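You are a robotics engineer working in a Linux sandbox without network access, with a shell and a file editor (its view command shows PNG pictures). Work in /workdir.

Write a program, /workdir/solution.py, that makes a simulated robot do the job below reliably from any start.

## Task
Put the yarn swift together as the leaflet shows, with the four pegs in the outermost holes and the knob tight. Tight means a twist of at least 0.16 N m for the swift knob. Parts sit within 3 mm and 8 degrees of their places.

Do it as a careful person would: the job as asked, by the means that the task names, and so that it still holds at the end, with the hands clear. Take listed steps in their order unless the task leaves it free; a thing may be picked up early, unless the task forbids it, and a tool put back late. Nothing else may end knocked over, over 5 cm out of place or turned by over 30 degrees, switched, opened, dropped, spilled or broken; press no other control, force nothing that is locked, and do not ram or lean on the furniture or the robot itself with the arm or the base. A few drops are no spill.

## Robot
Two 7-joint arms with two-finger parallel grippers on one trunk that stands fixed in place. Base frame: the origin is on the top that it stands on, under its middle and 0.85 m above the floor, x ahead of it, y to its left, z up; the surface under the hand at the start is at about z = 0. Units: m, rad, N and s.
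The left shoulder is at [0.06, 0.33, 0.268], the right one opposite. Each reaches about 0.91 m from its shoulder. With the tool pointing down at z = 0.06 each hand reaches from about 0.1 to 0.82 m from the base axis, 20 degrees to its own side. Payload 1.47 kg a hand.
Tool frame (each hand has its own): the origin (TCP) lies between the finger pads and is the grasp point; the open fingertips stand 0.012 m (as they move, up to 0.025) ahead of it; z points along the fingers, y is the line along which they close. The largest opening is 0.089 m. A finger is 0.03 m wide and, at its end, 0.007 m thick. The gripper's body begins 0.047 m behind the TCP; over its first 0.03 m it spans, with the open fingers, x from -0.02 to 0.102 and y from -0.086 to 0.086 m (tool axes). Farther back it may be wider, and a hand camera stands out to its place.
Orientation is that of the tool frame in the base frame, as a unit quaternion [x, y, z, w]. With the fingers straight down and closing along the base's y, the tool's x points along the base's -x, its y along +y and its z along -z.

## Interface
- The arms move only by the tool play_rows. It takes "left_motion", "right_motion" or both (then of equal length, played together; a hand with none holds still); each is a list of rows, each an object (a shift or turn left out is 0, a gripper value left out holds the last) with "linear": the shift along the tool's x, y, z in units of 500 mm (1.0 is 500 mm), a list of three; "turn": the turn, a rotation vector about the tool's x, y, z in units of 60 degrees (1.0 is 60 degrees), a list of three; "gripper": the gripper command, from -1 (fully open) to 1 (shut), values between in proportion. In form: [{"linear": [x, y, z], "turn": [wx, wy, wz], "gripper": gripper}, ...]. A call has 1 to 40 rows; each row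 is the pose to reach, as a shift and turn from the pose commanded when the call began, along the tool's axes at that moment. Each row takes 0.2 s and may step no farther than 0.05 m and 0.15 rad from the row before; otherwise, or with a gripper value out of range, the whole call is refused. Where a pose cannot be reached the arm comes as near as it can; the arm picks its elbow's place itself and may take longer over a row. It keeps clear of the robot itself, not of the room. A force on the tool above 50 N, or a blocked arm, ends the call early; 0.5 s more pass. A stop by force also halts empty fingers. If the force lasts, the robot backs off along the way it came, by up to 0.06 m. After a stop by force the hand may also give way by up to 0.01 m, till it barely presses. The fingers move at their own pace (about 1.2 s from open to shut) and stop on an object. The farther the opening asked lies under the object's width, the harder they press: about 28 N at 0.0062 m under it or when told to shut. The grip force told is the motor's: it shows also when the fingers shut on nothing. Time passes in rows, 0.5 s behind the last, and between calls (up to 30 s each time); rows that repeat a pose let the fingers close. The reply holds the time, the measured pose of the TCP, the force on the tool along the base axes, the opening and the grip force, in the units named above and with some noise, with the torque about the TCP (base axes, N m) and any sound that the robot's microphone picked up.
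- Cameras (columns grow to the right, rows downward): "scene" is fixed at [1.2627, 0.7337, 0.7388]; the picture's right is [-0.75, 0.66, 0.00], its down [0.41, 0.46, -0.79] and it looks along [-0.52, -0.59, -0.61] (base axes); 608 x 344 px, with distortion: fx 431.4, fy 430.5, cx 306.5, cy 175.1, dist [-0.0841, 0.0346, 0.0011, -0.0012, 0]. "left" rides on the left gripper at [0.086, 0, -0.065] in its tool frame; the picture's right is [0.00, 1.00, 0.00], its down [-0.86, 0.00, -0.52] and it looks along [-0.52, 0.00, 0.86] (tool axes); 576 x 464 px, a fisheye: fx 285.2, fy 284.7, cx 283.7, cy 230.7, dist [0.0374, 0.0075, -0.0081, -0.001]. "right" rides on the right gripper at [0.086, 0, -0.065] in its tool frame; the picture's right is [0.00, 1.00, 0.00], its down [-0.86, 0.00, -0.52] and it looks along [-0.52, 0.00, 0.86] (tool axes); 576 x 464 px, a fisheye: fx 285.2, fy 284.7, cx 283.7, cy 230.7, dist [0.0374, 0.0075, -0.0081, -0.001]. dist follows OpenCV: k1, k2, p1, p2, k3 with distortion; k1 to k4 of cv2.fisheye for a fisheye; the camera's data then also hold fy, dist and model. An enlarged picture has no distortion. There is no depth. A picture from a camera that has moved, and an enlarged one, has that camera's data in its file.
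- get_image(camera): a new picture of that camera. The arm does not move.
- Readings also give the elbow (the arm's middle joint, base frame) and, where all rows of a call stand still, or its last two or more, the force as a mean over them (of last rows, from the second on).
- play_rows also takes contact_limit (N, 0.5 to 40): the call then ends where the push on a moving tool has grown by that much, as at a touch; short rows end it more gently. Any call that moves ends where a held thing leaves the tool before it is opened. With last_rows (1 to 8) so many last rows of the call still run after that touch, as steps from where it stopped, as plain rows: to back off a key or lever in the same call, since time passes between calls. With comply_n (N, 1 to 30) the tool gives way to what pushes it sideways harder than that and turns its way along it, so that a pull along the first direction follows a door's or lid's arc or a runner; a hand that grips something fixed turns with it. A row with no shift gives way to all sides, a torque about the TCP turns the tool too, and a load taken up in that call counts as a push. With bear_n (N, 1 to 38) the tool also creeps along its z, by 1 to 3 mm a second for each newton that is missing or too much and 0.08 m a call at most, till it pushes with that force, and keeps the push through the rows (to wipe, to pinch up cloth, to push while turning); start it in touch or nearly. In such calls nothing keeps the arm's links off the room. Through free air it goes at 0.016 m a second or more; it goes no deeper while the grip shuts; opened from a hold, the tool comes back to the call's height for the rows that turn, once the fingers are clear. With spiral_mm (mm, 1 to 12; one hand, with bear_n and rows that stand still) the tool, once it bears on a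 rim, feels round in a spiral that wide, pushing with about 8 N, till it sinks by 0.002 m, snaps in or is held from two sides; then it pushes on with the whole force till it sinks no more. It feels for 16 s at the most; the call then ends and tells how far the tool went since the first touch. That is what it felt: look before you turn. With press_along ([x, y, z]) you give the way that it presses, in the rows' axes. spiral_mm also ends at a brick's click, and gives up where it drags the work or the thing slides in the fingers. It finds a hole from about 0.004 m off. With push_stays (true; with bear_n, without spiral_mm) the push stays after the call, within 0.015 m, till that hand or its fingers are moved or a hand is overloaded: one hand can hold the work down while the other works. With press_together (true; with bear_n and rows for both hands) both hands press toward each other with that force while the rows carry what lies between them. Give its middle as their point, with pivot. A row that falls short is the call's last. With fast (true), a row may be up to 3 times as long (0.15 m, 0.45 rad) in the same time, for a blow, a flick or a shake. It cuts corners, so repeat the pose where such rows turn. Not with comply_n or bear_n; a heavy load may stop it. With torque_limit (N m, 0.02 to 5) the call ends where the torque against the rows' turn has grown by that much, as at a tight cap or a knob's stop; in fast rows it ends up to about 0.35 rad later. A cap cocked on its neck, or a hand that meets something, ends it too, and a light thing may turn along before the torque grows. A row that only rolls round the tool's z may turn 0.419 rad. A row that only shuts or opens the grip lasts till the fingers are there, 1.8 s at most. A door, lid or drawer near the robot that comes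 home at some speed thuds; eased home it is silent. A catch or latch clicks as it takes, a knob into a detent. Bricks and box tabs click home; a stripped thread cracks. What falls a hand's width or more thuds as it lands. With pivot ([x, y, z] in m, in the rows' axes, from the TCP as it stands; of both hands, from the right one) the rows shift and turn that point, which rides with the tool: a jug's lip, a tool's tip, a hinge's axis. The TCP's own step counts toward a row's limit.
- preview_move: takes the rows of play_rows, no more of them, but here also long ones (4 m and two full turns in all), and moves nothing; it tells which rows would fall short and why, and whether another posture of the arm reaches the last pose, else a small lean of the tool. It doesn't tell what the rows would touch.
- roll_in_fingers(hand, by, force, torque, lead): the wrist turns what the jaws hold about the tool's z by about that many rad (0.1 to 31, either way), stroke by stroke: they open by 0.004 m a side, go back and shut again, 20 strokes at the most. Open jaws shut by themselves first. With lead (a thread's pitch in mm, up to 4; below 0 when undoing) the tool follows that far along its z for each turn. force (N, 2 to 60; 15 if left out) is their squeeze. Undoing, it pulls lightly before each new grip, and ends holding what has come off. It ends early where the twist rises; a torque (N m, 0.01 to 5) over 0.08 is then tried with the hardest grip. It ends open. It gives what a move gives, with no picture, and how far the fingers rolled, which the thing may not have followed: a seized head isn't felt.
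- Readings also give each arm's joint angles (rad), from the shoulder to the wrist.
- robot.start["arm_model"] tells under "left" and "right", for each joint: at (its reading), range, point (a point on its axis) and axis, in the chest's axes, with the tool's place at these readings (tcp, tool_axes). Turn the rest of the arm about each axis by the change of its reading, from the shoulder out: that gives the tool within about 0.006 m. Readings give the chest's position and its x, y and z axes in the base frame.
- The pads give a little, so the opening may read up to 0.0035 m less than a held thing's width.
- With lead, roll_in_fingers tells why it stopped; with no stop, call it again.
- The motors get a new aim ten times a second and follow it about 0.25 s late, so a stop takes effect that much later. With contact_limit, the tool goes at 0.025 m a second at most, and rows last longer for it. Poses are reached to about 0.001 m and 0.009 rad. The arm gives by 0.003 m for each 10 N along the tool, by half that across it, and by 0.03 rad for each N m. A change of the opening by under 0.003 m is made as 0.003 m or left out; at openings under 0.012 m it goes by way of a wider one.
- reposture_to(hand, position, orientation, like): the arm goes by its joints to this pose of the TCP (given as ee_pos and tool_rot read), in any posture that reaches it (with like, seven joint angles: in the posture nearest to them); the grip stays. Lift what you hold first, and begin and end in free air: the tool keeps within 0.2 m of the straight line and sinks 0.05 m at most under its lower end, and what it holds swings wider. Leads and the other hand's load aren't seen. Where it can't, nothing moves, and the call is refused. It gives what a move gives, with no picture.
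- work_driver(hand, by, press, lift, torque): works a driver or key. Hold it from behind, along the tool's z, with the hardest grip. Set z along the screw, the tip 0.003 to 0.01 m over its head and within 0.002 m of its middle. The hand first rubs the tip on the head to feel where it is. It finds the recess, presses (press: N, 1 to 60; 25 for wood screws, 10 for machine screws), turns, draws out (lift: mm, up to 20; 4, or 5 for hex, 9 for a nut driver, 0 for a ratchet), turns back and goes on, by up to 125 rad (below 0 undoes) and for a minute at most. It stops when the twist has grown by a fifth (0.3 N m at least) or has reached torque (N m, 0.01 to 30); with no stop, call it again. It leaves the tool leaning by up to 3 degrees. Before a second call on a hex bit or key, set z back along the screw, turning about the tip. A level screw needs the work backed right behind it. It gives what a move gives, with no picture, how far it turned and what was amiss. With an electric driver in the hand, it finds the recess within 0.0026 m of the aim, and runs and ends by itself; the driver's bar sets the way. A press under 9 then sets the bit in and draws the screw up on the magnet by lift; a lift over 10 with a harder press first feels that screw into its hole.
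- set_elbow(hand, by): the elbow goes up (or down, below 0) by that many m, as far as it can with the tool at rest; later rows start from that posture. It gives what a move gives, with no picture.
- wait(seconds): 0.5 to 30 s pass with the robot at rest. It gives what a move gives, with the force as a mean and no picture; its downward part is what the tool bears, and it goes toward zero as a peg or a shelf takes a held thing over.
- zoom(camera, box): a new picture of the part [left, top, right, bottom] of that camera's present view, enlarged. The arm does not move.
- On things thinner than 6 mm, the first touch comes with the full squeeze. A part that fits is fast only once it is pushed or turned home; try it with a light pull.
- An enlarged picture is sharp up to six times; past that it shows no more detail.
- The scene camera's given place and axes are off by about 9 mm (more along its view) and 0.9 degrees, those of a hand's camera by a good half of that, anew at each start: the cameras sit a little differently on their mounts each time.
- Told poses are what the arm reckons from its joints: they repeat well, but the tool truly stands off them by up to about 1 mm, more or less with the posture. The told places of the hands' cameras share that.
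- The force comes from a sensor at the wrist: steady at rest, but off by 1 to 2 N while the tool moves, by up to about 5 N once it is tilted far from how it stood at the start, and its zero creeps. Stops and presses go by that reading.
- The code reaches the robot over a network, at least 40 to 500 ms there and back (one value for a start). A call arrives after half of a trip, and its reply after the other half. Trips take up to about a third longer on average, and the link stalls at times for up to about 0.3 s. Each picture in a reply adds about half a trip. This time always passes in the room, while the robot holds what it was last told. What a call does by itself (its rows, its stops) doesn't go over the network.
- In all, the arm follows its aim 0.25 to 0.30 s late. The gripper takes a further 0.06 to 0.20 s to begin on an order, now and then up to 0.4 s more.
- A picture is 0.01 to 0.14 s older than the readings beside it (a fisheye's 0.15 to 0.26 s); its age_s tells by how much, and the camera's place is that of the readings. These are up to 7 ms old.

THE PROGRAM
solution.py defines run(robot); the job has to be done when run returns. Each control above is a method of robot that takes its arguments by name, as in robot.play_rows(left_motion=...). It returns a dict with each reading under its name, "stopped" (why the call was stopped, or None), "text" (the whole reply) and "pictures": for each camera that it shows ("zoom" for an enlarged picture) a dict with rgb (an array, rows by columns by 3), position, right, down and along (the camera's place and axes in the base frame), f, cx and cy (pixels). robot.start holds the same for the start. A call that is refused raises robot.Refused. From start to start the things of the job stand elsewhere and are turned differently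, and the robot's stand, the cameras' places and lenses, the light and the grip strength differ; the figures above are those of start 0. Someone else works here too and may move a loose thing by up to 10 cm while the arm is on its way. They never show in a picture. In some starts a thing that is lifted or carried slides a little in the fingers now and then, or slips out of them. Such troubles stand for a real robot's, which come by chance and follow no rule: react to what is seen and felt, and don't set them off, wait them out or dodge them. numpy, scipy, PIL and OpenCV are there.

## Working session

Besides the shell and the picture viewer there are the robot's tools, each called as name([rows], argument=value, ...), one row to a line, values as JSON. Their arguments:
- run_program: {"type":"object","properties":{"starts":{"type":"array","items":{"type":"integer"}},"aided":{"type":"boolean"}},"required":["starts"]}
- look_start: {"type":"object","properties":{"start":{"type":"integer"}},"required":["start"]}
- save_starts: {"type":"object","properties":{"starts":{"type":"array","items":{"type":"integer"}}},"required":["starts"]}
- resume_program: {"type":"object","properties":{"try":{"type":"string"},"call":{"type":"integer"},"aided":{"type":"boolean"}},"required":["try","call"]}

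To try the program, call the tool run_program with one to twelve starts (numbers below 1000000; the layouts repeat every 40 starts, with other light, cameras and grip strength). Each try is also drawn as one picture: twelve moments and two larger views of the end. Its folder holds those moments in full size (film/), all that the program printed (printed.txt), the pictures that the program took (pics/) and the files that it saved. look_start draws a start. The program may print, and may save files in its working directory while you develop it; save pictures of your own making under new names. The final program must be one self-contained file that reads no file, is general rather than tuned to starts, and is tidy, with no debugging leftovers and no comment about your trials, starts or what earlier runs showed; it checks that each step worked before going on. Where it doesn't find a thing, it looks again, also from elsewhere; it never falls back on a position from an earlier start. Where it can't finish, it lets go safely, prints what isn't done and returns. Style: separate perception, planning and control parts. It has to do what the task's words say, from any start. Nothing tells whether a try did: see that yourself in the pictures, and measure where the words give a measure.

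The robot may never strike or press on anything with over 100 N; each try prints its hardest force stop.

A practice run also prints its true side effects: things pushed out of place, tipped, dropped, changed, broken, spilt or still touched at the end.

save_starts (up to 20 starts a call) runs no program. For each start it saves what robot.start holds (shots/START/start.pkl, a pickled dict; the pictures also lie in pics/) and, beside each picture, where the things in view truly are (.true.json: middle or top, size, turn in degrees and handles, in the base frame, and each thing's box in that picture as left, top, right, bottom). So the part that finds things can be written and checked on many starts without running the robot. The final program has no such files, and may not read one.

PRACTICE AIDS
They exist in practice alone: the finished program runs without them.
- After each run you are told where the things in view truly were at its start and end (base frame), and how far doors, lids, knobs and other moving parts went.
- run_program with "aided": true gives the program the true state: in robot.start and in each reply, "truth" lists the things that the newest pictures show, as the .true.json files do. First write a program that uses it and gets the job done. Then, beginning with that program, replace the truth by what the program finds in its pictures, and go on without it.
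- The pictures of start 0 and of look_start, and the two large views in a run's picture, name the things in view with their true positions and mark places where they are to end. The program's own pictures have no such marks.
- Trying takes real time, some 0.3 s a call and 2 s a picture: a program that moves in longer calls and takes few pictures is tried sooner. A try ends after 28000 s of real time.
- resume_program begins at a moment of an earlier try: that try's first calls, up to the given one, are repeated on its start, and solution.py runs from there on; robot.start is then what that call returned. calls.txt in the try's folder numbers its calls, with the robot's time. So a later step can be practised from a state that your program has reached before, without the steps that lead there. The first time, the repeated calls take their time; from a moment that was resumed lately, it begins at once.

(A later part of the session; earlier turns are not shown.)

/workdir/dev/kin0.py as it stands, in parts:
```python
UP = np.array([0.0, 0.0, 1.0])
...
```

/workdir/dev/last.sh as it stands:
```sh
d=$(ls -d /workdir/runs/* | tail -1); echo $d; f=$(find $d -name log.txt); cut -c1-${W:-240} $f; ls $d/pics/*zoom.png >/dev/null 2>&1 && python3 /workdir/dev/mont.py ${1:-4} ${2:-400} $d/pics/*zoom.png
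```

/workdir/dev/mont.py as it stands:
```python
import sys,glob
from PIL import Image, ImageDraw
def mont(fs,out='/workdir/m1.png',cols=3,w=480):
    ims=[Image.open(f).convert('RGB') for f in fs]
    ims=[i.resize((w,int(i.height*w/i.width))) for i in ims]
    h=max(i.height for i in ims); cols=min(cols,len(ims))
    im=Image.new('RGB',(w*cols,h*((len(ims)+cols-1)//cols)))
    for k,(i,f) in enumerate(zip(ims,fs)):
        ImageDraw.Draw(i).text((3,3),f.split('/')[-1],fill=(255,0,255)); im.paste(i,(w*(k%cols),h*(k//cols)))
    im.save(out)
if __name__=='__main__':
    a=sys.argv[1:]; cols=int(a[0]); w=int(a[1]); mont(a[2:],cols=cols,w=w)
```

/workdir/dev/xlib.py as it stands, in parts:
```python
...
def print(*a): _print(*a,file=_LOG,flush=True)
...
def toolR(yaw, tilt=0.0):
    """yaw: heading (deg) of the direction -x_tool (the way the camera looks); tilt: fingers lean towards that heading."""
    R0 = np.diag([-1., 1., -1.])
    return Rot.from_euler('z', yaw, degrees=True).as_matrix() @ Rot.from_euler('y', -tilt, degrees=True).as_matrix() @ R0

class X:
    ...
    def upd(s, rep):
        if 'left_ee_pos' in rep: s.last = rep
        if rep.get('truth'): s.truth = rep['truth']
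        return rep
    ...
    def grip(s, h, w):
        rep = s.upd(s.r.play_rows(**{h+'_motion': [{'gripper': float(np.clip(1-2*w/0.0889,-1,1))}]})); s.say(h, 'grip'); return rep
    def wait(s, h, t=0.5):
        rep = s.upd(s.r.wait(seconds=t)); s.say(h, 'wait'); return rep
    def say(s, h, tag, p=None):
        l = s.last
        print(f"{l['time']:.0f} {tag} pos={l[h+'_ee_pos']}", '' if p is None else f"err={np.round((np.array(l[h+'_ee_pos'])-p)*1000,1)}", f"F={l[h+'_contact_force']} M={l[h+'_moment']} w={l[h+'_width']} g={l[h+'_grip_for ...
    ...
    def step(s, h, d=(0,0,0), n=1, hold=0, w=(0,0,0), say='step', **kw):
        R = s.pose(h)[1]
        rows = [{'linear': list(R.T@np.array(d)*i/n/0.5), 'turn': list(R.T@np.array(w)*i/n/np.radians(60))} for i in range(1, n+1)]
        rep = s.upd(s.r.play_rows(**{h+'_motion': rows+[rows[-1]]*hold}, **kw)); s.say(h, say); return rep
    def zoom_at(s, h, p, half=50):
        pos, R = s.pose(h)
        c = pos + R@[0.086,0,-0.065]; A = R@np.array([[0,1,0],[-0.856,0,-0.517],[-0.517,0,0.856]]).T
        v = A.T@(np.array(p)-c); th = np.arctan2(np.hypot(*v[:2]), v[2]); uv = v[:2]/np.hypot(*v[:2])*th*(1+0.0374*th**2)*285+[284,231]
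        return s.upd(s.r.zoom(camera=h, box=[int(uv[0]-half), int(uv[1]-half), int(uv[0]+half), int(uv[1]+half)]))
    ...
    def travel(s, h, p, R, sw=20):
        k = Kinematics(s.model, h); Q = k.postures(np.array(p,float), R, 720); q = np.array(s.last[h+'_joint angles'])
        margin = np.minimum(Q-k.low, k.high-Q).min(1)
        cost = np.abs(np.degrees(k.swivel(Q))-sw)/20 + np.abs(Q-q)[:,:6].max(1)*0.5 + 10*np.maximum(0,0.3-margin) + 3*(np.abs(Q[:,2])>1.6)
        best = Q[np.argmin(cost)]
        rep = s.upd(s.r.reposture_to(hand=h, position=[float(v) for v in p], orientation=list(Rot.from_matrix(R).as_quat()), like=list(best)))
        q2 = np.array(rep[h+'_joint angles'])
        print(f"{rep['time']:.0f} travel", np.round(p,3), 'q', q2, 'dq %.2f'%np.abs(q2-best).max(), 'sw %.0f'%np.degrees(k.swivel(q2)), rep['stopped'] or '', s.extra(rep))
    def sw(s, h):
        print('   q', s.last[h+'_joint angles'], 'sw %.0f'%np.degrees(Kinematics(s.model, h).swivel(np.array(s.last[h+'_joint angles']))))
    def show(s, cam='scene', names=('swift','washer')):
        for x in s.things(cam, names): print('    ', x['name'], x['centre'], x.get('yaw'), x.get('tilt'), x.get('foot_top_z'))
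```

run_program(starts=[0], aided=true)

```text
start 0: the program ran to its end; ended at 125 s after 68 calls; force stops 0; side effects: swift knob is still touched; picture: runs/012_start0/film.png
truly, at the start (base frame, m): swift arm middle [0.75, 0.282, 0.019], turned 180.0 degrees; swift arm middle [0.55, 0.34, 0.019], turned -180.0 degrees; nylon washer middle [0.758, 0.182, 0.014], turned 127.0 degrees; nylon washer middle [0.535, 0.128, 0.014], turned 162.0 degrees; swift peg middle [0.875, 0.187, 0.071], turned 180.0 degrees; swift peg middle [0.805, 0.187, 0.071], turned 180.0 degrees; swift peg middle [0.495, 0.187, 0.071], turned 180.0 degrees; swift peg middle [0.425, 0.187, 0.071], turned 180.0 degrees; swift knob middle [0.407, 0.237, 0.021], turned 35.0 degrees; label printer power switch middle [0.44, -0.19, 0.073], turned to -7.0 degrees (shut -7.0, open 7.0); parcel scale tare button middle [0.555, -0.164, 0.019], slid to -0.0 (shut 0.0, open 0.002); label printer print button middle [0.345, -0.19, 0.07], slid to -0.0 (shut 0.0, open 0.002); label printer lid middle [0.39, -0.266, 0.095], turned to -0.0 degrees (shut 0.0, open 100.0); parcel scale middle [0.61, -0.25, 0.009], turned 180.0 degrees; label printer middle [0.39, -0.205, 0.034], turned -180.0 degrees; swift foot middle [0.65, 0.187, 0.058], turned -180.0 degrees
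truly, at the end (base frame, m): swift arm middle [0.65, 0.186, 0.064], turned -135.0 degrees; swift arm middle [0.65, 0.186, 0.064], turned 135.0 degrees; nylon washer middle [0.758, 0.182, 0.014], turned 127.0 degrees; nylon washer middle [0.535, 0.129, 0.014], turned 161.0 degrees; swift peg middle [0.875, 0.187, 0.071], turned -180.0 degrees; swift peg middle [0.805, 0.187, 0.071], turned -180.0 degrees; swift peg middle [0.495, 0.187, 0.071], turned -180.0 degrees; swift peg middle [0.425, 0.187, 0.071], turned 180.0 degrees; swift knob middle [0.651, 0.187, 0.118], turned -55.0 degrees; swift foot middle [0.65, 0.187, 0.058], turned -180.0 degrees; swift kit board middle [0.65, 0.242, 0.016], turned -180.0 degrees; label printer lid middle [0.39, -0.266, 0.095], turned to -0.0 degrees (shut 0.0, open 100.0); label printer plug middle [0.23, -0.399, 0.12], turned -180.0 degrees; label printer print button middle [0.345, -0.19, 0.07], slid to -0.0 (shut 0.0, open 0.002); label printer power switch middle [0.44, -0.19, 0.073], turned to -7.0 degrees (shut -7.0, open 7.0); label printer middle [0.39, -0.205, 0.034], turned -180.0 degrees
truly, parts that move: label printer power switch turns from -7 (shut) to 7 (open) degrees: -7 at the start, -7 to -7 on the way, -7 at the end; parcel scale tare button slides from 0 (shut) to 2 (open) mm: -0 at the start, -0 to -0 on the way, -0 at the end; label printer print button slides from 0 (shut) to 2 (open) mm: -0 at the start, -0 to -0 on the way, -0 at the end; label printer lid turns from 0 (shut) to 100 (open) degrees: -0 at the start, -0 to -0 on the way, -0 at the end; work table second drawer slides from 0 (shut) to 296 (open) mm: 0 at the start, 0 to 0 on the way, 0 at the end; eyelet press ram slides from 0 (shut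) to 22 (open) mm: -0 at the start, -0 to -0 on the way, -0 at the end; eyelet press lever turns from 0 (shut) to 50 (open) degrees: -0 at the start, -0 to -0 on the way, -0 at the end; work table third drawer slides from 0 (shut) to 296 (open) mm: 0 at the start, 0 to 0 on the way, 0 at the end
```

```bash
cd /workdir; W=130 sh dev/last.sh 4 420 | grep -v "travel\| grip .*g=0\|arm \[0.55, 0.34"; wc -l $(ls -d /workdir/runs/* | tail -1)/calls.txt
```

```text
/workdir/runs/012_start0
15 move pos=[0.756, 0.1774, 0.0492] err=[ 1.5 -2.2 15.6] F=[-0.6, -0.4, 2.5] M=[0.0, 0.0, -0.01] w=0.05 g=0.3 stop=stopped in row 
17 grip pos=[0.7558, 0.177, 0.0484]  F=[0.4, -0.2, 0.3] M=[0.01, 0.06, 0.01] w=0.0 g=22.7 stop=None 
21 move pos=[0.6464, 0.1838, 0.1402] err=[-0.1 -0.8  0.1] F=[-0.6, 0.0, 0.8] M=[-0.01, -0.08, -0.01] w=0.0 g=23.0 stop=None 
     nylon washer [0.758, 0.182, 0.014] 127.0 0 [0.009, 0.019]
     nylon washer [0.535, 0.128, 0.014] 162.0 0 [0.009, 0.019]
23 step pos=[0.6469, 0.1839, 0.1312]  F=[-0.2, -0.1, 1.0] M=[0.01, 0.05, 0.02] w=0.0 g=23.1 stop=stopped in row 6 (left hand): the
     nylon washer [0.758, 0.182, 0.014] 127.0 0 [0.009, 0.019]
     nylon washer [0.535, 0.128, 0.014] 162.0 0 [0.009, 0.019]
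32 grip pos=[0.5349, 0.1271, 0.0342]  F=[-0.3, 0.4, 0.3] M=[-0.03, -0.02, 0.0] w=0.0332 g=27.9 stop=None 
34 move pos=[0.5056, 0.1082, 0.1498] err=[85.6 58.2 -0.2] F=[0.3, 0.3, 0.4] M=[-0.04, 0.04, 0.01] w=0.0 g=23.0 stop=stopped in row
ARM1
46 move pos=[0.7501, 0.2819, 0.0337] err=[ 0.1 -0.1 -0.3] F=[0.0, 0.3, 0.4] M=[-0.04, 0.0, 0.0] w=0.05 g=0.0 stop=None 
48 grip pos=[0.7502, 0.2819, 0.034]  F=[-0.2, 0.5, 0.5] M=[-0.04, -0.01, 0.01] w=0.03 g=28.0 stop=None 
53 move pos=[0.6496, 0.1863, 0.1389] err=[-0.4 -0.7 -1.1] F=[0.4, 0.2, -1.3] M=[-0.03, 0.05, 0.01] w=0.03 g=28.0 stop=None 
     swift arm [0.65, 0.186, 0.124] -135.0 1 [0.114, 0.135]
58 step pos=[0.6501, 0.1866, 0.0791]  F=[0.2, -0.3, -0.2] M=[0.09, 0.07, 0.01] w=0.03 g=28.2 stop=None 
     swift arm [0.65, 0.186, 0.064] -135.0 0 [0.054, 0.074]
ARM2
66 move pos=[0.5502, 0.34, 0.0446] err=[0.2 0.  0.1] F=[-0.2, -0.3, 0.3] M=[0.04, -0.04, 0.0] w=0.0496 g=0.1 stop=None 
68 grip pos=[0.5501, 0.34, 0.0446]  F=[0.0, 0.0, 0.5] M=[0.0, 0.07, -0.02] w=0.03 g=27.7 stop=None 
74 move pos=[0.6501, 0.187, 0.1497] err=[ 0.1  0.  -0.3] F=[-0.3, 0.0, -1.0] M=[0.01, -0.06, 0.0] w=0.03 g=27.8 stop=None 
     swift arm [0.65, 0.186, 0.064] -135.0 0 [0.054, 0.074]
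     swift arm [0.65, 0.187, 0.124] 135.0 180 [0.114, 0.134]
78 step pos=[0.6502, 0.1875, 0.0988]  F=[-0.9, 0.7, 0.6] M=[-0.05, 0.03, 0.02] w=0.03 g=28.1 stop=stopped in row 20 (left hand): t
     swift arm [0.65, 0.186, 0.064] -135.0 0 [0.054, 0.074]
     swift arm [0.65, 0.187, 0.073] 135.0 180 [0.063, 0.083]
     swift arm [0.65, 0.186, 0.064] -135.0 0 [0.054, 0.074]
     swift arm [0.65, 0.186, 0.064] 135.0 180 [0.053, 0.075]
WASHER2
91 grip pos=[0.4193, 0.0495, 0.0255]  F=[0.5, 0.1, 0.5] M=[-0.02, 0.08, 0.0] w=0.0 g=21.9 stop=None 
96 move pos=[0.6496, 0.1864, 0.1404] err=[-0.4 -0.6  0.4] F=[0.3, 0.0, 0.2] M=[0.01, 0.04, 0.01] w=0.0 g=21.5 stop=None 
99 step pos=[0.6498, 0.1868, 0.1305]  F=[-0.2, 0.2, 1.0] M=[0.02, 0.02, 0.01] w=0.0 g=22.0 stop=stopped in row 9 (left hand): the 
     nylon washer [0.758, 0.182, 0.014] 127.0 0 [0.009, 0.019]
     nylon washer [0.535, 0.129, 0.014] 161.0 0 [0.009, 0.019]
KNOB
115 move pos=[0.4099, 0.2365, 0.0449] err=[ 2.9 -0.5  6.9] F=[0.3, 0.0, 0.7] M=[-0.02, 0.03, 0.01] w=0.05 g=0.1 stop=stopped in ro
116 grip pos=[0.4096, 0.2365, 0.0452]  F=[0.2, 0.5, 0.1] M=[-0.04, 0.0, 0.01] w=0.034 g=28.2 stop=None 
122 move pos=[0.65, 0.1871, 0.1453] err=[0.  0.1 0.3] F=[-0.1, -0.1, 0.1] M=[0.01, -0.01, 0.0] w=0.034 g=27.4 stop=None 
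     swift knob [0.651, 0.187, 0.121] -54.0 1 [0.109, 0.133]
125 step pos=[0.6499, 0.1871, 0.1413]  F=[0.0, 0.3, 0.2] M=[-0.04, 0.0, 0.0] w=0.034 g=27.7 stop=stopped in row 6 (left hand): the
     swift knob [0.651, 0.187, 0.117] -55.0 2 [0.105, 0.129]
68 /workdir/runs/012_start0/calls.txt
```

View /workdir/m1.png

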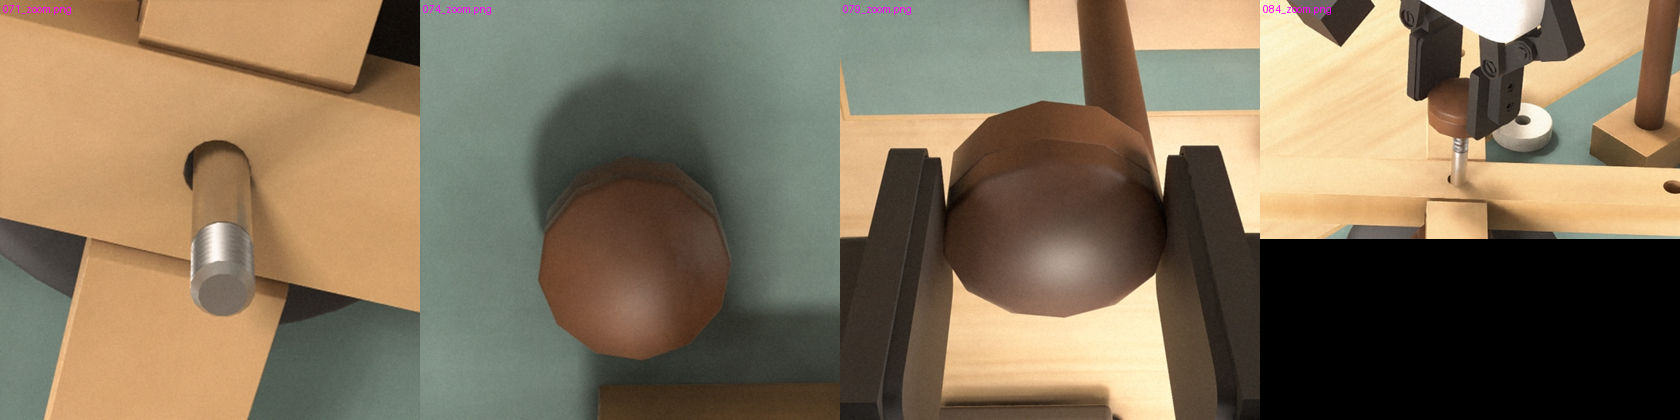

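```bash
cd /workdir && cat > dev/e8.py <<'E'
def at(p,z): return np.array([p[0],p[1],z])
def run(robot):
    x = X(robot); h='left'; x.wait(h)
    x.step(h,[0,0,0],hold=3,bear_n=4); x.show(h,('knob',))
    for i,(by,tq) in enumerate([(3,0.05),(6.28,0.05),(31,0.2),(31,0.2),(10,0.3)]):
        r=x.upd(robot.roll_in_fingers(hand=h,by=by,force=15,torque=tq,lead=1.25)); x.say(h,'roll'); x.sw(h); x.show(h,('knob','foot'))
        print(R_(r))
    print([k for k in r.keys() if not k.startswith(('left_','right_'))])
    robot.zoom(camera='scene',box=[310,150,380,200])
def R_(r): return Rot.from_quat(r['left_tool_rot']).as_euler('xyz',degrees=True)
E
cat dev/xlib.py dev/kin0.py dev/e8.py > solution.py
```

```text
(no output)
```

resume_program(try="012_start0", call=68, aided=true)

```text
start 0: the program ran to its end; ended at 310 s after 14 calls; force stops 0; side effects: none; picture: runs/013_start0/film.png
truly, at the start (base frame, m): swift arm middle [0.75, 0.282, 0.019], turned 180.0 degrees; swift arm middle [0.55, 0.34, 0.019], turned -180.0 degrees; nylon washer middle [0.758, 0.182, 0.014], turned 127.0 degrees; nylon washer middle [0.535, 0.128, 0.014], turned 162.0 degrees; swift peg middle [0.875, 0.187, 0.071], turned 180.0 degrees; swift peg middle [0.805, 0.187, 0.071], turned 180.0 degrees; swift peg middle [0.495, 0.187, 0.071], turned 180.0 degrees; swift peg middle [0.425, 0.187, 0.071], turned 180.0 degrees; swift knob middle [0.407, 0.237, 0.021], turned 35.0 degrees; label printer power switch middle [0.44, -0.19, 0.073], turned to -7.0 degrees (shut -7.0, open 7.0); parcel scale tare button middle [0.555, -0.164, 0.019], slid to -0.0 (shut 0.0, open 0.002); label printer print button middle [0.345, -0.19, 0.07], slid to -0.0 (shut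 0.0, open 0.002); label printer lid middle [0.39, -0.266, 0.095], turned to -0.0 degrees (shut 0.0, open 100.0); parcel scale middle [0.61, -0.25, 0.009], turned 180.0 degrees; label printer middle [0.39, -0.205, 0.034], turned -180.0 degrees; swift foot middle [0.65, 0.187, 0.058], turned -180.0 degrees
truly, at the end (base frame, m): swift arm middle [0.651, 0.186, 0.064], turned -135.0 degrees; swift arm middle [0.65, 0.186, 0.064], turned 135.0 degrees; nylon washer middle [0.758, 0.182, 0.014], turned 127.0 degrees; nylon washer middle [0.535, 0.129, 0.014], turned 161.0 degrees; swift peg middle [0.875, 0.187, 0.071], turned -180.0 degrees; swift peg middle [0.805, 0.187, 0.071], turned -180.0 degrees; swift peg middle [0.495, 0.187, 0.071], turned -180.0 degrees; swift peg middle [0.425, 0.187, 0.071], turned 180.0 degrees; swift knob middle [0.65, 0.187, 0.106], turned -55.0 degrees; swift foot middle [0.65, 0.187, 0.058], turned 180.0 degrees; swift kit board middle [0.65, 0.242, 0.016], turned -180.0 degrees; label printer lid middle [0.39, -0.266, 0.095], turned to -0.0 degrees (shut 0.0, open 100.0); label printer plug middle [0.23, -0.399, 0.12], turned -180.0 degrees; label printer print button middle [0.345, -0.19, 0.07], slid to -0.0 (shut 0.0, open 0.002); label printer power switch middle [0.44, -0.19, 0.073], turned to -7.0 degrees (shut -7.0, open 7.0); work table second drawer middle [0.795, 0.325, -0.146], slid to 0.0 (shut 0.0, open 0.296)
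truly, parts that move: label printer power switch turns from -7 (shut) to 7 (open) degrees: -7 at the start, -7 to -7 on the way, -7 at the end; parcel scale tare button slides from 0 (shut) to 2 (open) mm: -0 at the start, -0 to -0 on the way, -0 at the end; label printer print button slides from 0 (shut) to 2 (open) mm: -0 at the start, -0 to -0 on the way, -0 at the end; label printer lid turns from 0 (shut) to 100 (open) degrees: -0 at the start, -0 to -0 on the way, -0 at the end; work table second drawer slides from 0 (shut) to 296 (open) mm: 0 at the start, 0 to 0 on the way, 0 at the end; eyelet press ram slides from 0 (shut) to 22 (open) mm: -0 at the start, -0 to -0 on the way, -0 at the end; eyelet press lever turns from 0 (shut) to 50 (open) degrees: -0 at the start, -0 to -0 on the way, -0 at the end; work table third drawer slides from 0 (shut) to 296 (open) mm: 0 at the start, 0 to 0 on the way, 0 at the end
```

```bash
cd /workdir; W=520 sh dev/last.sh 4 420
```

```text
/workdir/runs/013_start0
126 wait pos=[0.65, 0.187, 0.1418]  F=[0.2, 0.1, 0.1] M=[-0.01, 0.03, 0.0] w=0.034 g=27.7 stop=None 
128 step pos=[0.6495, 0.1872, 0.1377]  F=[-4.3, 1.7, 3.2] M=[0.03, -0.01, 0.0] w=0.034 g=27.7 stop=None 
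     swift knob [0.65, 0.187, 0.114] -55.0 0 [0.102, 0.125]
137 roll pos=[0.651, 0.1857, 0.1358]  F=[0.0, 0.3, 0.7] M=[-0.03, 0.0, 0.0] w=0.0508 g=0.0 stop=None fingers rolled: 3.002 | strokes: 2
   q [-0.337, 0.698, 0.773, 1.529, -0.52, 1.131, -2.454] sw 27
     swift knob [0.65, 0.187, 0.113] 133.0 0 [0.102, 0.125]
     swift foot [0.65, 0.187, 0.058] 180.0 0 [0.009, 0.107]
[ 179.8856    0.0081 -171.8533]
171 roll pos=[0.6496, 0.1869, 0.1344]  F=[0.4, 0.2, 1.0] M=[-0.02, 0.04, 0.0] w=0.0508 g=0.0 stop=None fingers rolled: 6.283 | strokes: 3
   q [-0.23, 0.637, 0.614, 1.546, -0.407, 1.091, -2.512] sw 20
     swift knob [0.65, 0.187, 0.112] 134.0 0 [0.1, 0.123]
     swift foot [0.65, 0.187, 0.058] 180.0 0 [0.009, 0.107]
[ 179.5513    0.1482 -171.5109]
236 roll pos=[0.6507, 0.1869, 0.1315]  F=[-0.1, 0.0, 0.5] M=[0.0, -0.02, 0.0] w=0.0508 g=0.0 stop=None fingers rolled: 16.057 | strokes: 6
   q [-0.246, 0.642, 0.627, 1.555, -0.41, 1.073, -2.859] sw 21
     swift knob [0.65, 0.187, 0.109] -66.0 0 [0.097, 0.12]
     swift foot [0.65, 0.187, 0.058] 180.0 0 [0.009, 0.107]
[-179.9204    0.3535  168.522 ]
296 roll pos=[0.6504, 0.1876, 0.1292]  F=[0.1, 0.2, 0.7] M=[-0.03, 0.01, 0.0] w=0.0504 g=0.0 stop=the twist at the wrist rose to the torque asked for fingers rolled: 11.676 | strokes: 6 | stopped: the twist at the wrist rose to the torque asked for
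   q [-0.063, 0.576, 0.377, 1.581, -0.241, 1.018, -1.602] sw 12
     swift knob [0.65, 0.187, 0.106] -55.0 0 [0.095, 0.118]
     swift foot [0.65, 0.187, 0.058] 180.0 0 [0.009, 0.107]
[-179.3033    0.2298 -113.826 ]
310 roll pos=[0.6506, 0.1879, 0.1293]  F=[-0.3, 0.1, 0.3] M=[-0.01, -0.05, 0.0] w=0.0504 g=0.1 stop=the twist at the wrist rose to the torque asked for fingers rolled: 0.017 | strokes: 2 | stopped: the twist at the wrist rose to the torque asked for
   q [-0.068, 0.578, 0.384, 1.581, -0.244, 1.018, -1.642] sw 12
     swift knob [0.65, 0.187, 0.106] -55.0 0 [0.095, 0.118]
     swift foot [0.65, 0.187, 0.058] 180.0 0 [0.009, 0.107]
[-179.308     0.2445 -116.2429]
['stopped', 'text', 'time', 'chest position', 'chest axes', 'fingers rolled', 'strokes', 'truth', 'pictures']
```

```bash
cd /workdir
cat > dev/e9.py <<'E'
import pickle
def run(robot):
    x = X(robot); x.model=robot.start; out=[]
    A = robot.start['left_ee_pos'][1]>0.15
    h,o = ('left','right') if A else ('right','left')
    def keep(tag,r,h):
        c=list(r['pictures'].values())[0]; out.append(dict(tag=tag,hand=h,pic=c,read={k:v for k,v in x.last.items() if k.startswith(h+'_')},truth=r['truth']))
    def fingers(h,ws):
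        for w in ws:
            x.grip(h,w); x.wait(h)
            keep('fingers',robot.zoom(camera=h,box=[120,200,448,464] if w>0.06 else [170,220,398,448]),h)
    fingers(o,[0.0889,0.05])
    x.travel(o,[0.38,-0.3 if A else 0.33,0.36],toolR(100))
    c=np.array([0.6,0.27,0.2]) if A else np.array([0.36,-0.33,0.2])
    x.travel(h,c,toolR(180)); fingers(h,[0.07,0.05,0.03,0.0889])
    for yaw in (60,120,180,240,300):
        x.travel(h,c,toolR(yaw)); x.wait(h); keep('raw',robot.get_image(camera=h),h)
        keep('wide',robot.zoom(camera=h,box=[140,20,428,308]),h)
    if FULL:
        for name,p,yaw in [('foot',[0.65,0.187,0.06],135),('foot',[0.65,0.187,0.06],250),('knob',[0.407,0.237,0.02],135),('knob',[0.407,0.237,0.02],300),('washer',[0.535,0.128,0.014],120),('peg',[0.425,0.187,0.08],100),('peg',[0.46,0.187,0.04],270),('arm',[0.39,0.34,0.029],100),('arm',[0.75,0.282,0.029],100)]:
            R=toolR(yaw); p=np.array(p); t=p+R[:,0]*0.05 if name in('foot','peg') else p.copy(); t[2]=0.17
            if p[0]>0.7: t[0]-=0.05
            x.travel(h,t,R); x.wait(h); keep(name,x.zoom_at(h,p,{'foot':110,'peg':110,'arm':90}.get(name,45)),h)
    pickle.dump(out,open('data.pkl','wb'))
E
(echo "FULL=True"; cat dev/xlib.py dev/kin0.py dev/e9.py) > solution.py
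```

```text
(no output)
```

run_program(starts=[0], aided=true)

```text
start 0: the program ran to its end; ended at 90 s after 67 calls; force stops 0; side effects: none; picture: runs/014_start0/film.png
truly, at the start (base frame, m): swift arm middle [0.75, 0.282, 0.019], turned 180.0 degrees; swift arm middle [0.55, 0.34, 0.019], turned -180.0 degrees; nylon washer middle [0.758, 0.182, 0.014], turned 127.0 degrees; nylon washer middle [0.535, 0.128, 0.014], turned 162.0 degrees; swift peg middle [0.875, 0.187, 0.071], turned 180.0 degrees; swift peg middle [0.805, 0.187, 0.071], turned 180.0 degrees; swift peg middle [0.495, 0.187, 0.071], turned 180.0 degrees; swift peg middle [0.425, 0.187, 0.071], turned 180.0 degrees; swift knob middle [0.407, 0.237, 0.021], turned 35.0 degrees; label printer power switch middle [0.44, -0.19, 0.073], turned to -7.0 degrees (shut -7.0, open 7.0); parcel scale tare button middle [0.555, -0.164, 0.019], slid to -0.0 (shut 0.0, open 0.002); label printer print button middle [0.345, -0.19, 0.07], slid to -0.0 (shut 0.0, open 0.002); label printer lid middle [0.39, -0.266, 0.095], turned to -0.0 degrees (shut 0.0, open 100.0); parcel scale middle [0.61, -0.25, 0.009], turned 180.0 degrees; label printer middle [0.39, -0.205, 0.034], turned -180.0 degrees; swift foot middle [0.65, 0.187, 0.058], turned -180.0 degrees
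truly, at the end (base frame, m): swift arm middle [0.75, 0.282, 0.019], turned 180.0 degrees; swift arm middle [0.55, 0.34, 0.019], turned -180.0 degrees; nylon washer middle [0.758, 0.182, 0.014], turned 127.0 degrees; nylon washer middle [0.535, 0.128, 0.014], turned 162.0 degrees; swift peg middle [0.875, 0.187, 0.071], turned 180.0 degrees; swift peg middle [0.805, 0.187, 0.071], turned 180.0 degrees; swift peg middle [0.495, 0.187, 0.071], turned 180.0 degrees; swift peg middle [0.425, 0.187, 0.071], turned 180.0 degrees; swift knob middle [0.407, 0.237, 0.021], turned 35.0 degrees; swift kit board middle [0.65, 0.242, 0.016], turned -180.0 degrees; swift foot middle [0.65, 0.187, 0.058], turned -180.0 degrees; label printer lid middle [0.39, -0.266, 0.095], turned to -0.0 degrees (shut 0.0, open 100.0); label printer plug middle [0.23, -0.399, 0.12], turned -180.0 degrees; label printer print button middle [0.345, -0.19, 0.07], slid to -0.0 (shut 0.0, open 0.002); label printer power switch middle [0.44, -0.19, 0.073], turned to -7.0 degrees (shut -7.0, open 7.0); work table second drawer middle [0.795, 0.325, -0.146], slid to 0.0 (shut 0.0, open 0.296)
truly, parts that move: label printer power switch turns from -7 (shut) to 7 (open) degrees: -7 at the start, -7 to -7 on the way, -7 at the end; parcel scale tare button slides from 0 (shut) to 2 (open) mm: -0 at the start, -0 to -0 on the way, -0 at the end; label printer print button slides from 0 (shut) to 2 (open) mm: -0 at the start, -0 to -0 on the way, -0 at the end; label printer lid turns from 0 (shut) to 100 (open) degrees: -0 at the start, -0 to -0 on the way, -0 at the end; eyelet press ram slides from 0 (shut) to 22 (open) mm: -0 at the start, -0 to -0 on the way, -0 at the end; eyelet press lever turns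 from 0 (shut) to 50 (open) degrees: -0 at the start, -0 to -0 on the way, -0 at the end; work table third drawer slides from 0 (shut) to 296 (open) mm: 0 at the start, 0 to 0 on the way, 0 at the end; work table second drawer slides from 0 (shut) to 296 (open) mm: 0 at the start, 0 to 0 on the way, 0 at the end
```

```bash
cd /workdir; d=$(ls -d runs/* | tail -1); find $d -name data.pkl; grep -c "stopped\|leant" $(find $d -name log.txt); python3 - <<E
import pickle,glob,cv2,numpy as np
D=pickle.load(open(glob.glob('$d/**/data.pkl',recursive=True)[0],'rb'))
f=[d for d in D if d['tag']=='fingers']
print([(d['read'][d['hand']+'_width'],d['pic']['f'],d['pic']['rgb'].shape) for d in f])
g=lambda a:(255*(a/255.)**0.6).astype('u1')
cv2.imwrite('m1.png',cv2.resize(np.hstack([g(f[5]['pic']['rgb']),g(f[3]['pic']['rgb'])])[...,::-1],None,fx=1.5,fy=1.5,interpolation=cv2.INTER_CUBIC))
E
```

```text
runs/014_start0/data.pkl
0
[(0.0888, 345.2, (576, 576, 3)), (0.05, 557.9, (576, 576, 3)), (0.07, 345.2, (576, 576, 3)), (0.05, 557.9, (576, 576, 3)), (0.03, 557.9, (576, 576, 3)), (0.0883, 345.2, (576, 576, 3))]
```

View /workdir/m1.png

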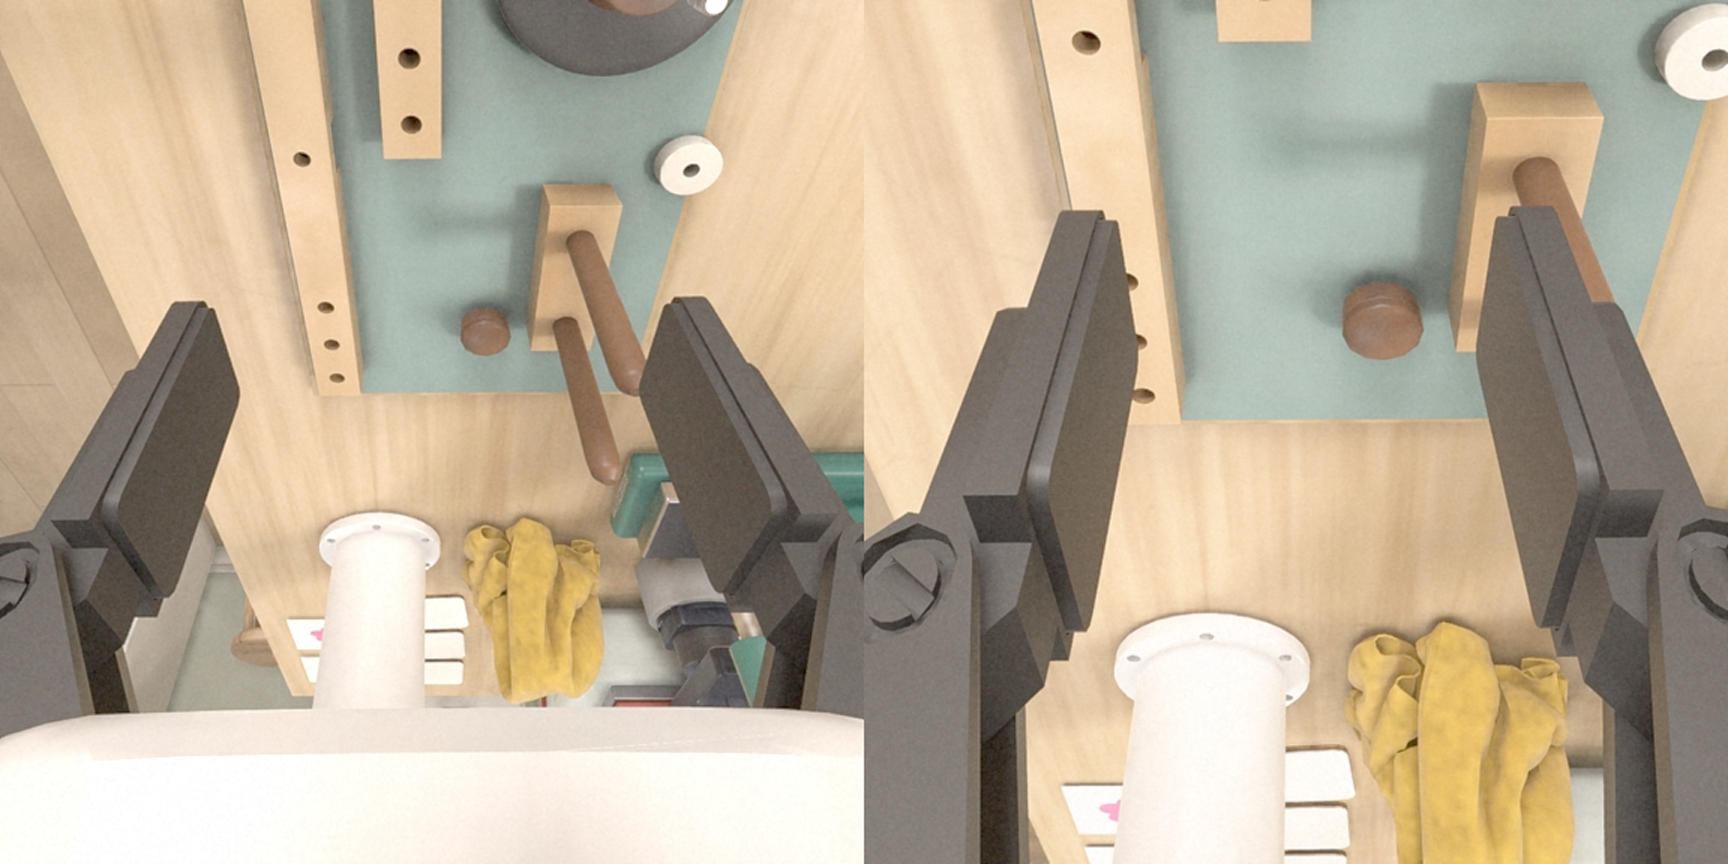

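```bash
cd /workdir && cat > dev/t_cal.py <<'E'
import pickle,glob,cv2,numpy as np
from scipy.spatial.transform import Rotation as Rot
from scipy.optimize import least_squares
np.set_printoptions(precision=4,suppress=True,linewidth=180)
def pose(p,R):
    T=np.eye(4);T[:3,:3]=R;T[:3,3]=p;return T
def camT(c): return pose(c['position'],Rot.from_matrix(np.array([c['right'],c['down'],c['along']]).T).as_matrix())
def toolT(r,h): return pose(r[h+'_ee_pos'],Rot.from_quat(r[h+'_tool_rot']).as_matrix())
if __name__=='__main__':
    for s in range(0,40,5):
        st=pickle.load(open(f'shots/{s}/start.pkl','rb'))
        for h in ('left','right'):
            c=st['pictures'][h]; M=np.linalg.inv(toolT(st,h))@camT(c); print(s,h,M[:3,3],M[:3,2],M[:3,0],c['f'],c['cx'],c['cy'],c['rgb'].shape[:2]) if h=='left' or s==5 else 0
    D=pickle.load(open('runs/014_start0/data.pkl','rb'))
    obs=[]
    for d in D:
        if d['tag']!='wide': continue
        c=d['pic']; T=camT(c); g=c['rgb'][...,0].astype('f4')
        for cx,cy,z in [(0.75,0.282,0.029),(0.55,0.34,0.029)]:
            for k,r in enumerate([-0.18,-0.145,-0.11,0.11,0.145,0.18]):
                v=(np.array([cx+r,cy,z])-T[:3,3])@T[:3,:3]; u=v[:2]/v[2]*c['f']+[c['cx'],c['cy']]
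                if not(30<u.min() and u.max()<546 and v[2]>0): continue
                x0,y0=(u-28).astype(int); w=g[y0:y0+56,x0:x0+56]; wood=np.percentile(w,80)
                n,l,st_,ce=cv2.connectedComponentsWithStats((w<wood*0.72).astype('u1'))
                ok=[i for i in range(1,n) if 60<st_[i,4]<900 and st_[i,0]>0 and st_[i,1]>0 and st_[i,0]+st_[i,2]<56 and st_[i,1]+st_[i,3]<56]
                if ok:
                    i=min(ok,key=lambda i:np.hypot(*(ce[i]-28))); obs.append((T,c,cx,cy,k,ce[i]+[x0,y0]))
    def res(x):
        C=pose(x[:3],Rot.from_rotvec(x[3:6]).as_matrix()); rr=[-x[6],-x[7],-x[8],x[8],x[7],x[6]]; o=[]
        for T,c,cx,cy,k,u in obs:
            T2=T@C; v=(np.array([cx+rr[k],cy,0.029])-T2[:3,3])@T2[:3,:3]; o+=list((v[:2]/v[2]+(np.array([c['cx'],c['cy']])-u)/c['f'])*v[2]*1000)
        return np.array(o)
    r=least_squares(res,[0]*6+[0.18,0.145,0.11],loss='soft_l1',f_scale=0.3,x_scale=1e-3); print(len(obs),r.x[:3]*1000,np.degrees(r.x[3:6]),r.x[6:],np.median(np.abs(r.fun)),np.abs(r.fun).max())
    np.save('dev/corr0.npy',pose(r.x[:3],Rot.from_rotvec(r.x[3:6]).as_matrix()))
E
python3 dev/t_cal.py
```

```text
0 left [ 0.0867  0.0002 -0.0642] [-0.5171 -0.0001  0.8559] [0.0002 1.     0.0002] 285.2 283.7 230.7 (464, 576)
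5 left [ 0.0859  0.0003 -0.0643] [-0.5144  0.      0.8575] [0.0007 1.     0.0004] 285.2 283.7 230.7 (464, 576)
5 right [ 0.0855  0.0011 -0.0656] [-0.5149 -0.0009  0.8572] [0.0003 1.     0.0012] 285.2 283.7 230.7 (464, 576)
10 left [ 0.0861  0.0002 -0.0644] [-0.5155  0.0009  0.8569] [ 0.0007  1.     -0.0006] 285.2 283.7 230.7 (464, 576)
15 left [ 0.0865 -0.0005 -0.0643] [-0.5159 -0.0007  0.8567] [-0.0008  1.      0.0003] 285.2 283.7 230.7 (464, 576)
20 left [ 0.0858  0.     -0.0641] [-0.5164  0.0014  0.8563] [ 0.0008  1.     -0.0012] 285.2 283.7 230.7 (464, 576)
25 left [ 0.0865 -0.0003 -0.064 ] [-0.5166 -0.0002  0.8562] [-0.0012  1.     -0.0005] 285.2 283.7 230.7 (464, 576)
30 left [ 0.0861 -0.0005 -0.0643] [-0.5173  0.0005  0.8558] [ 0.0004  1.     -0.0004] 285.2 283.7 230.7 (464, 576)
35 left [ 0.0859  0.0003 -0.0644] [-0.5181  0.      0.8553] [0.0001 1.     0.    ] 285.2 283.7 230.7 (464, 576)
26 [-0.712  -5.1459 -0.0044] [ 0.1721 -0.1653  0.6187] [0.1801 0.145  0.11  ] 0.06949495384907485 0.2968692112975002
```

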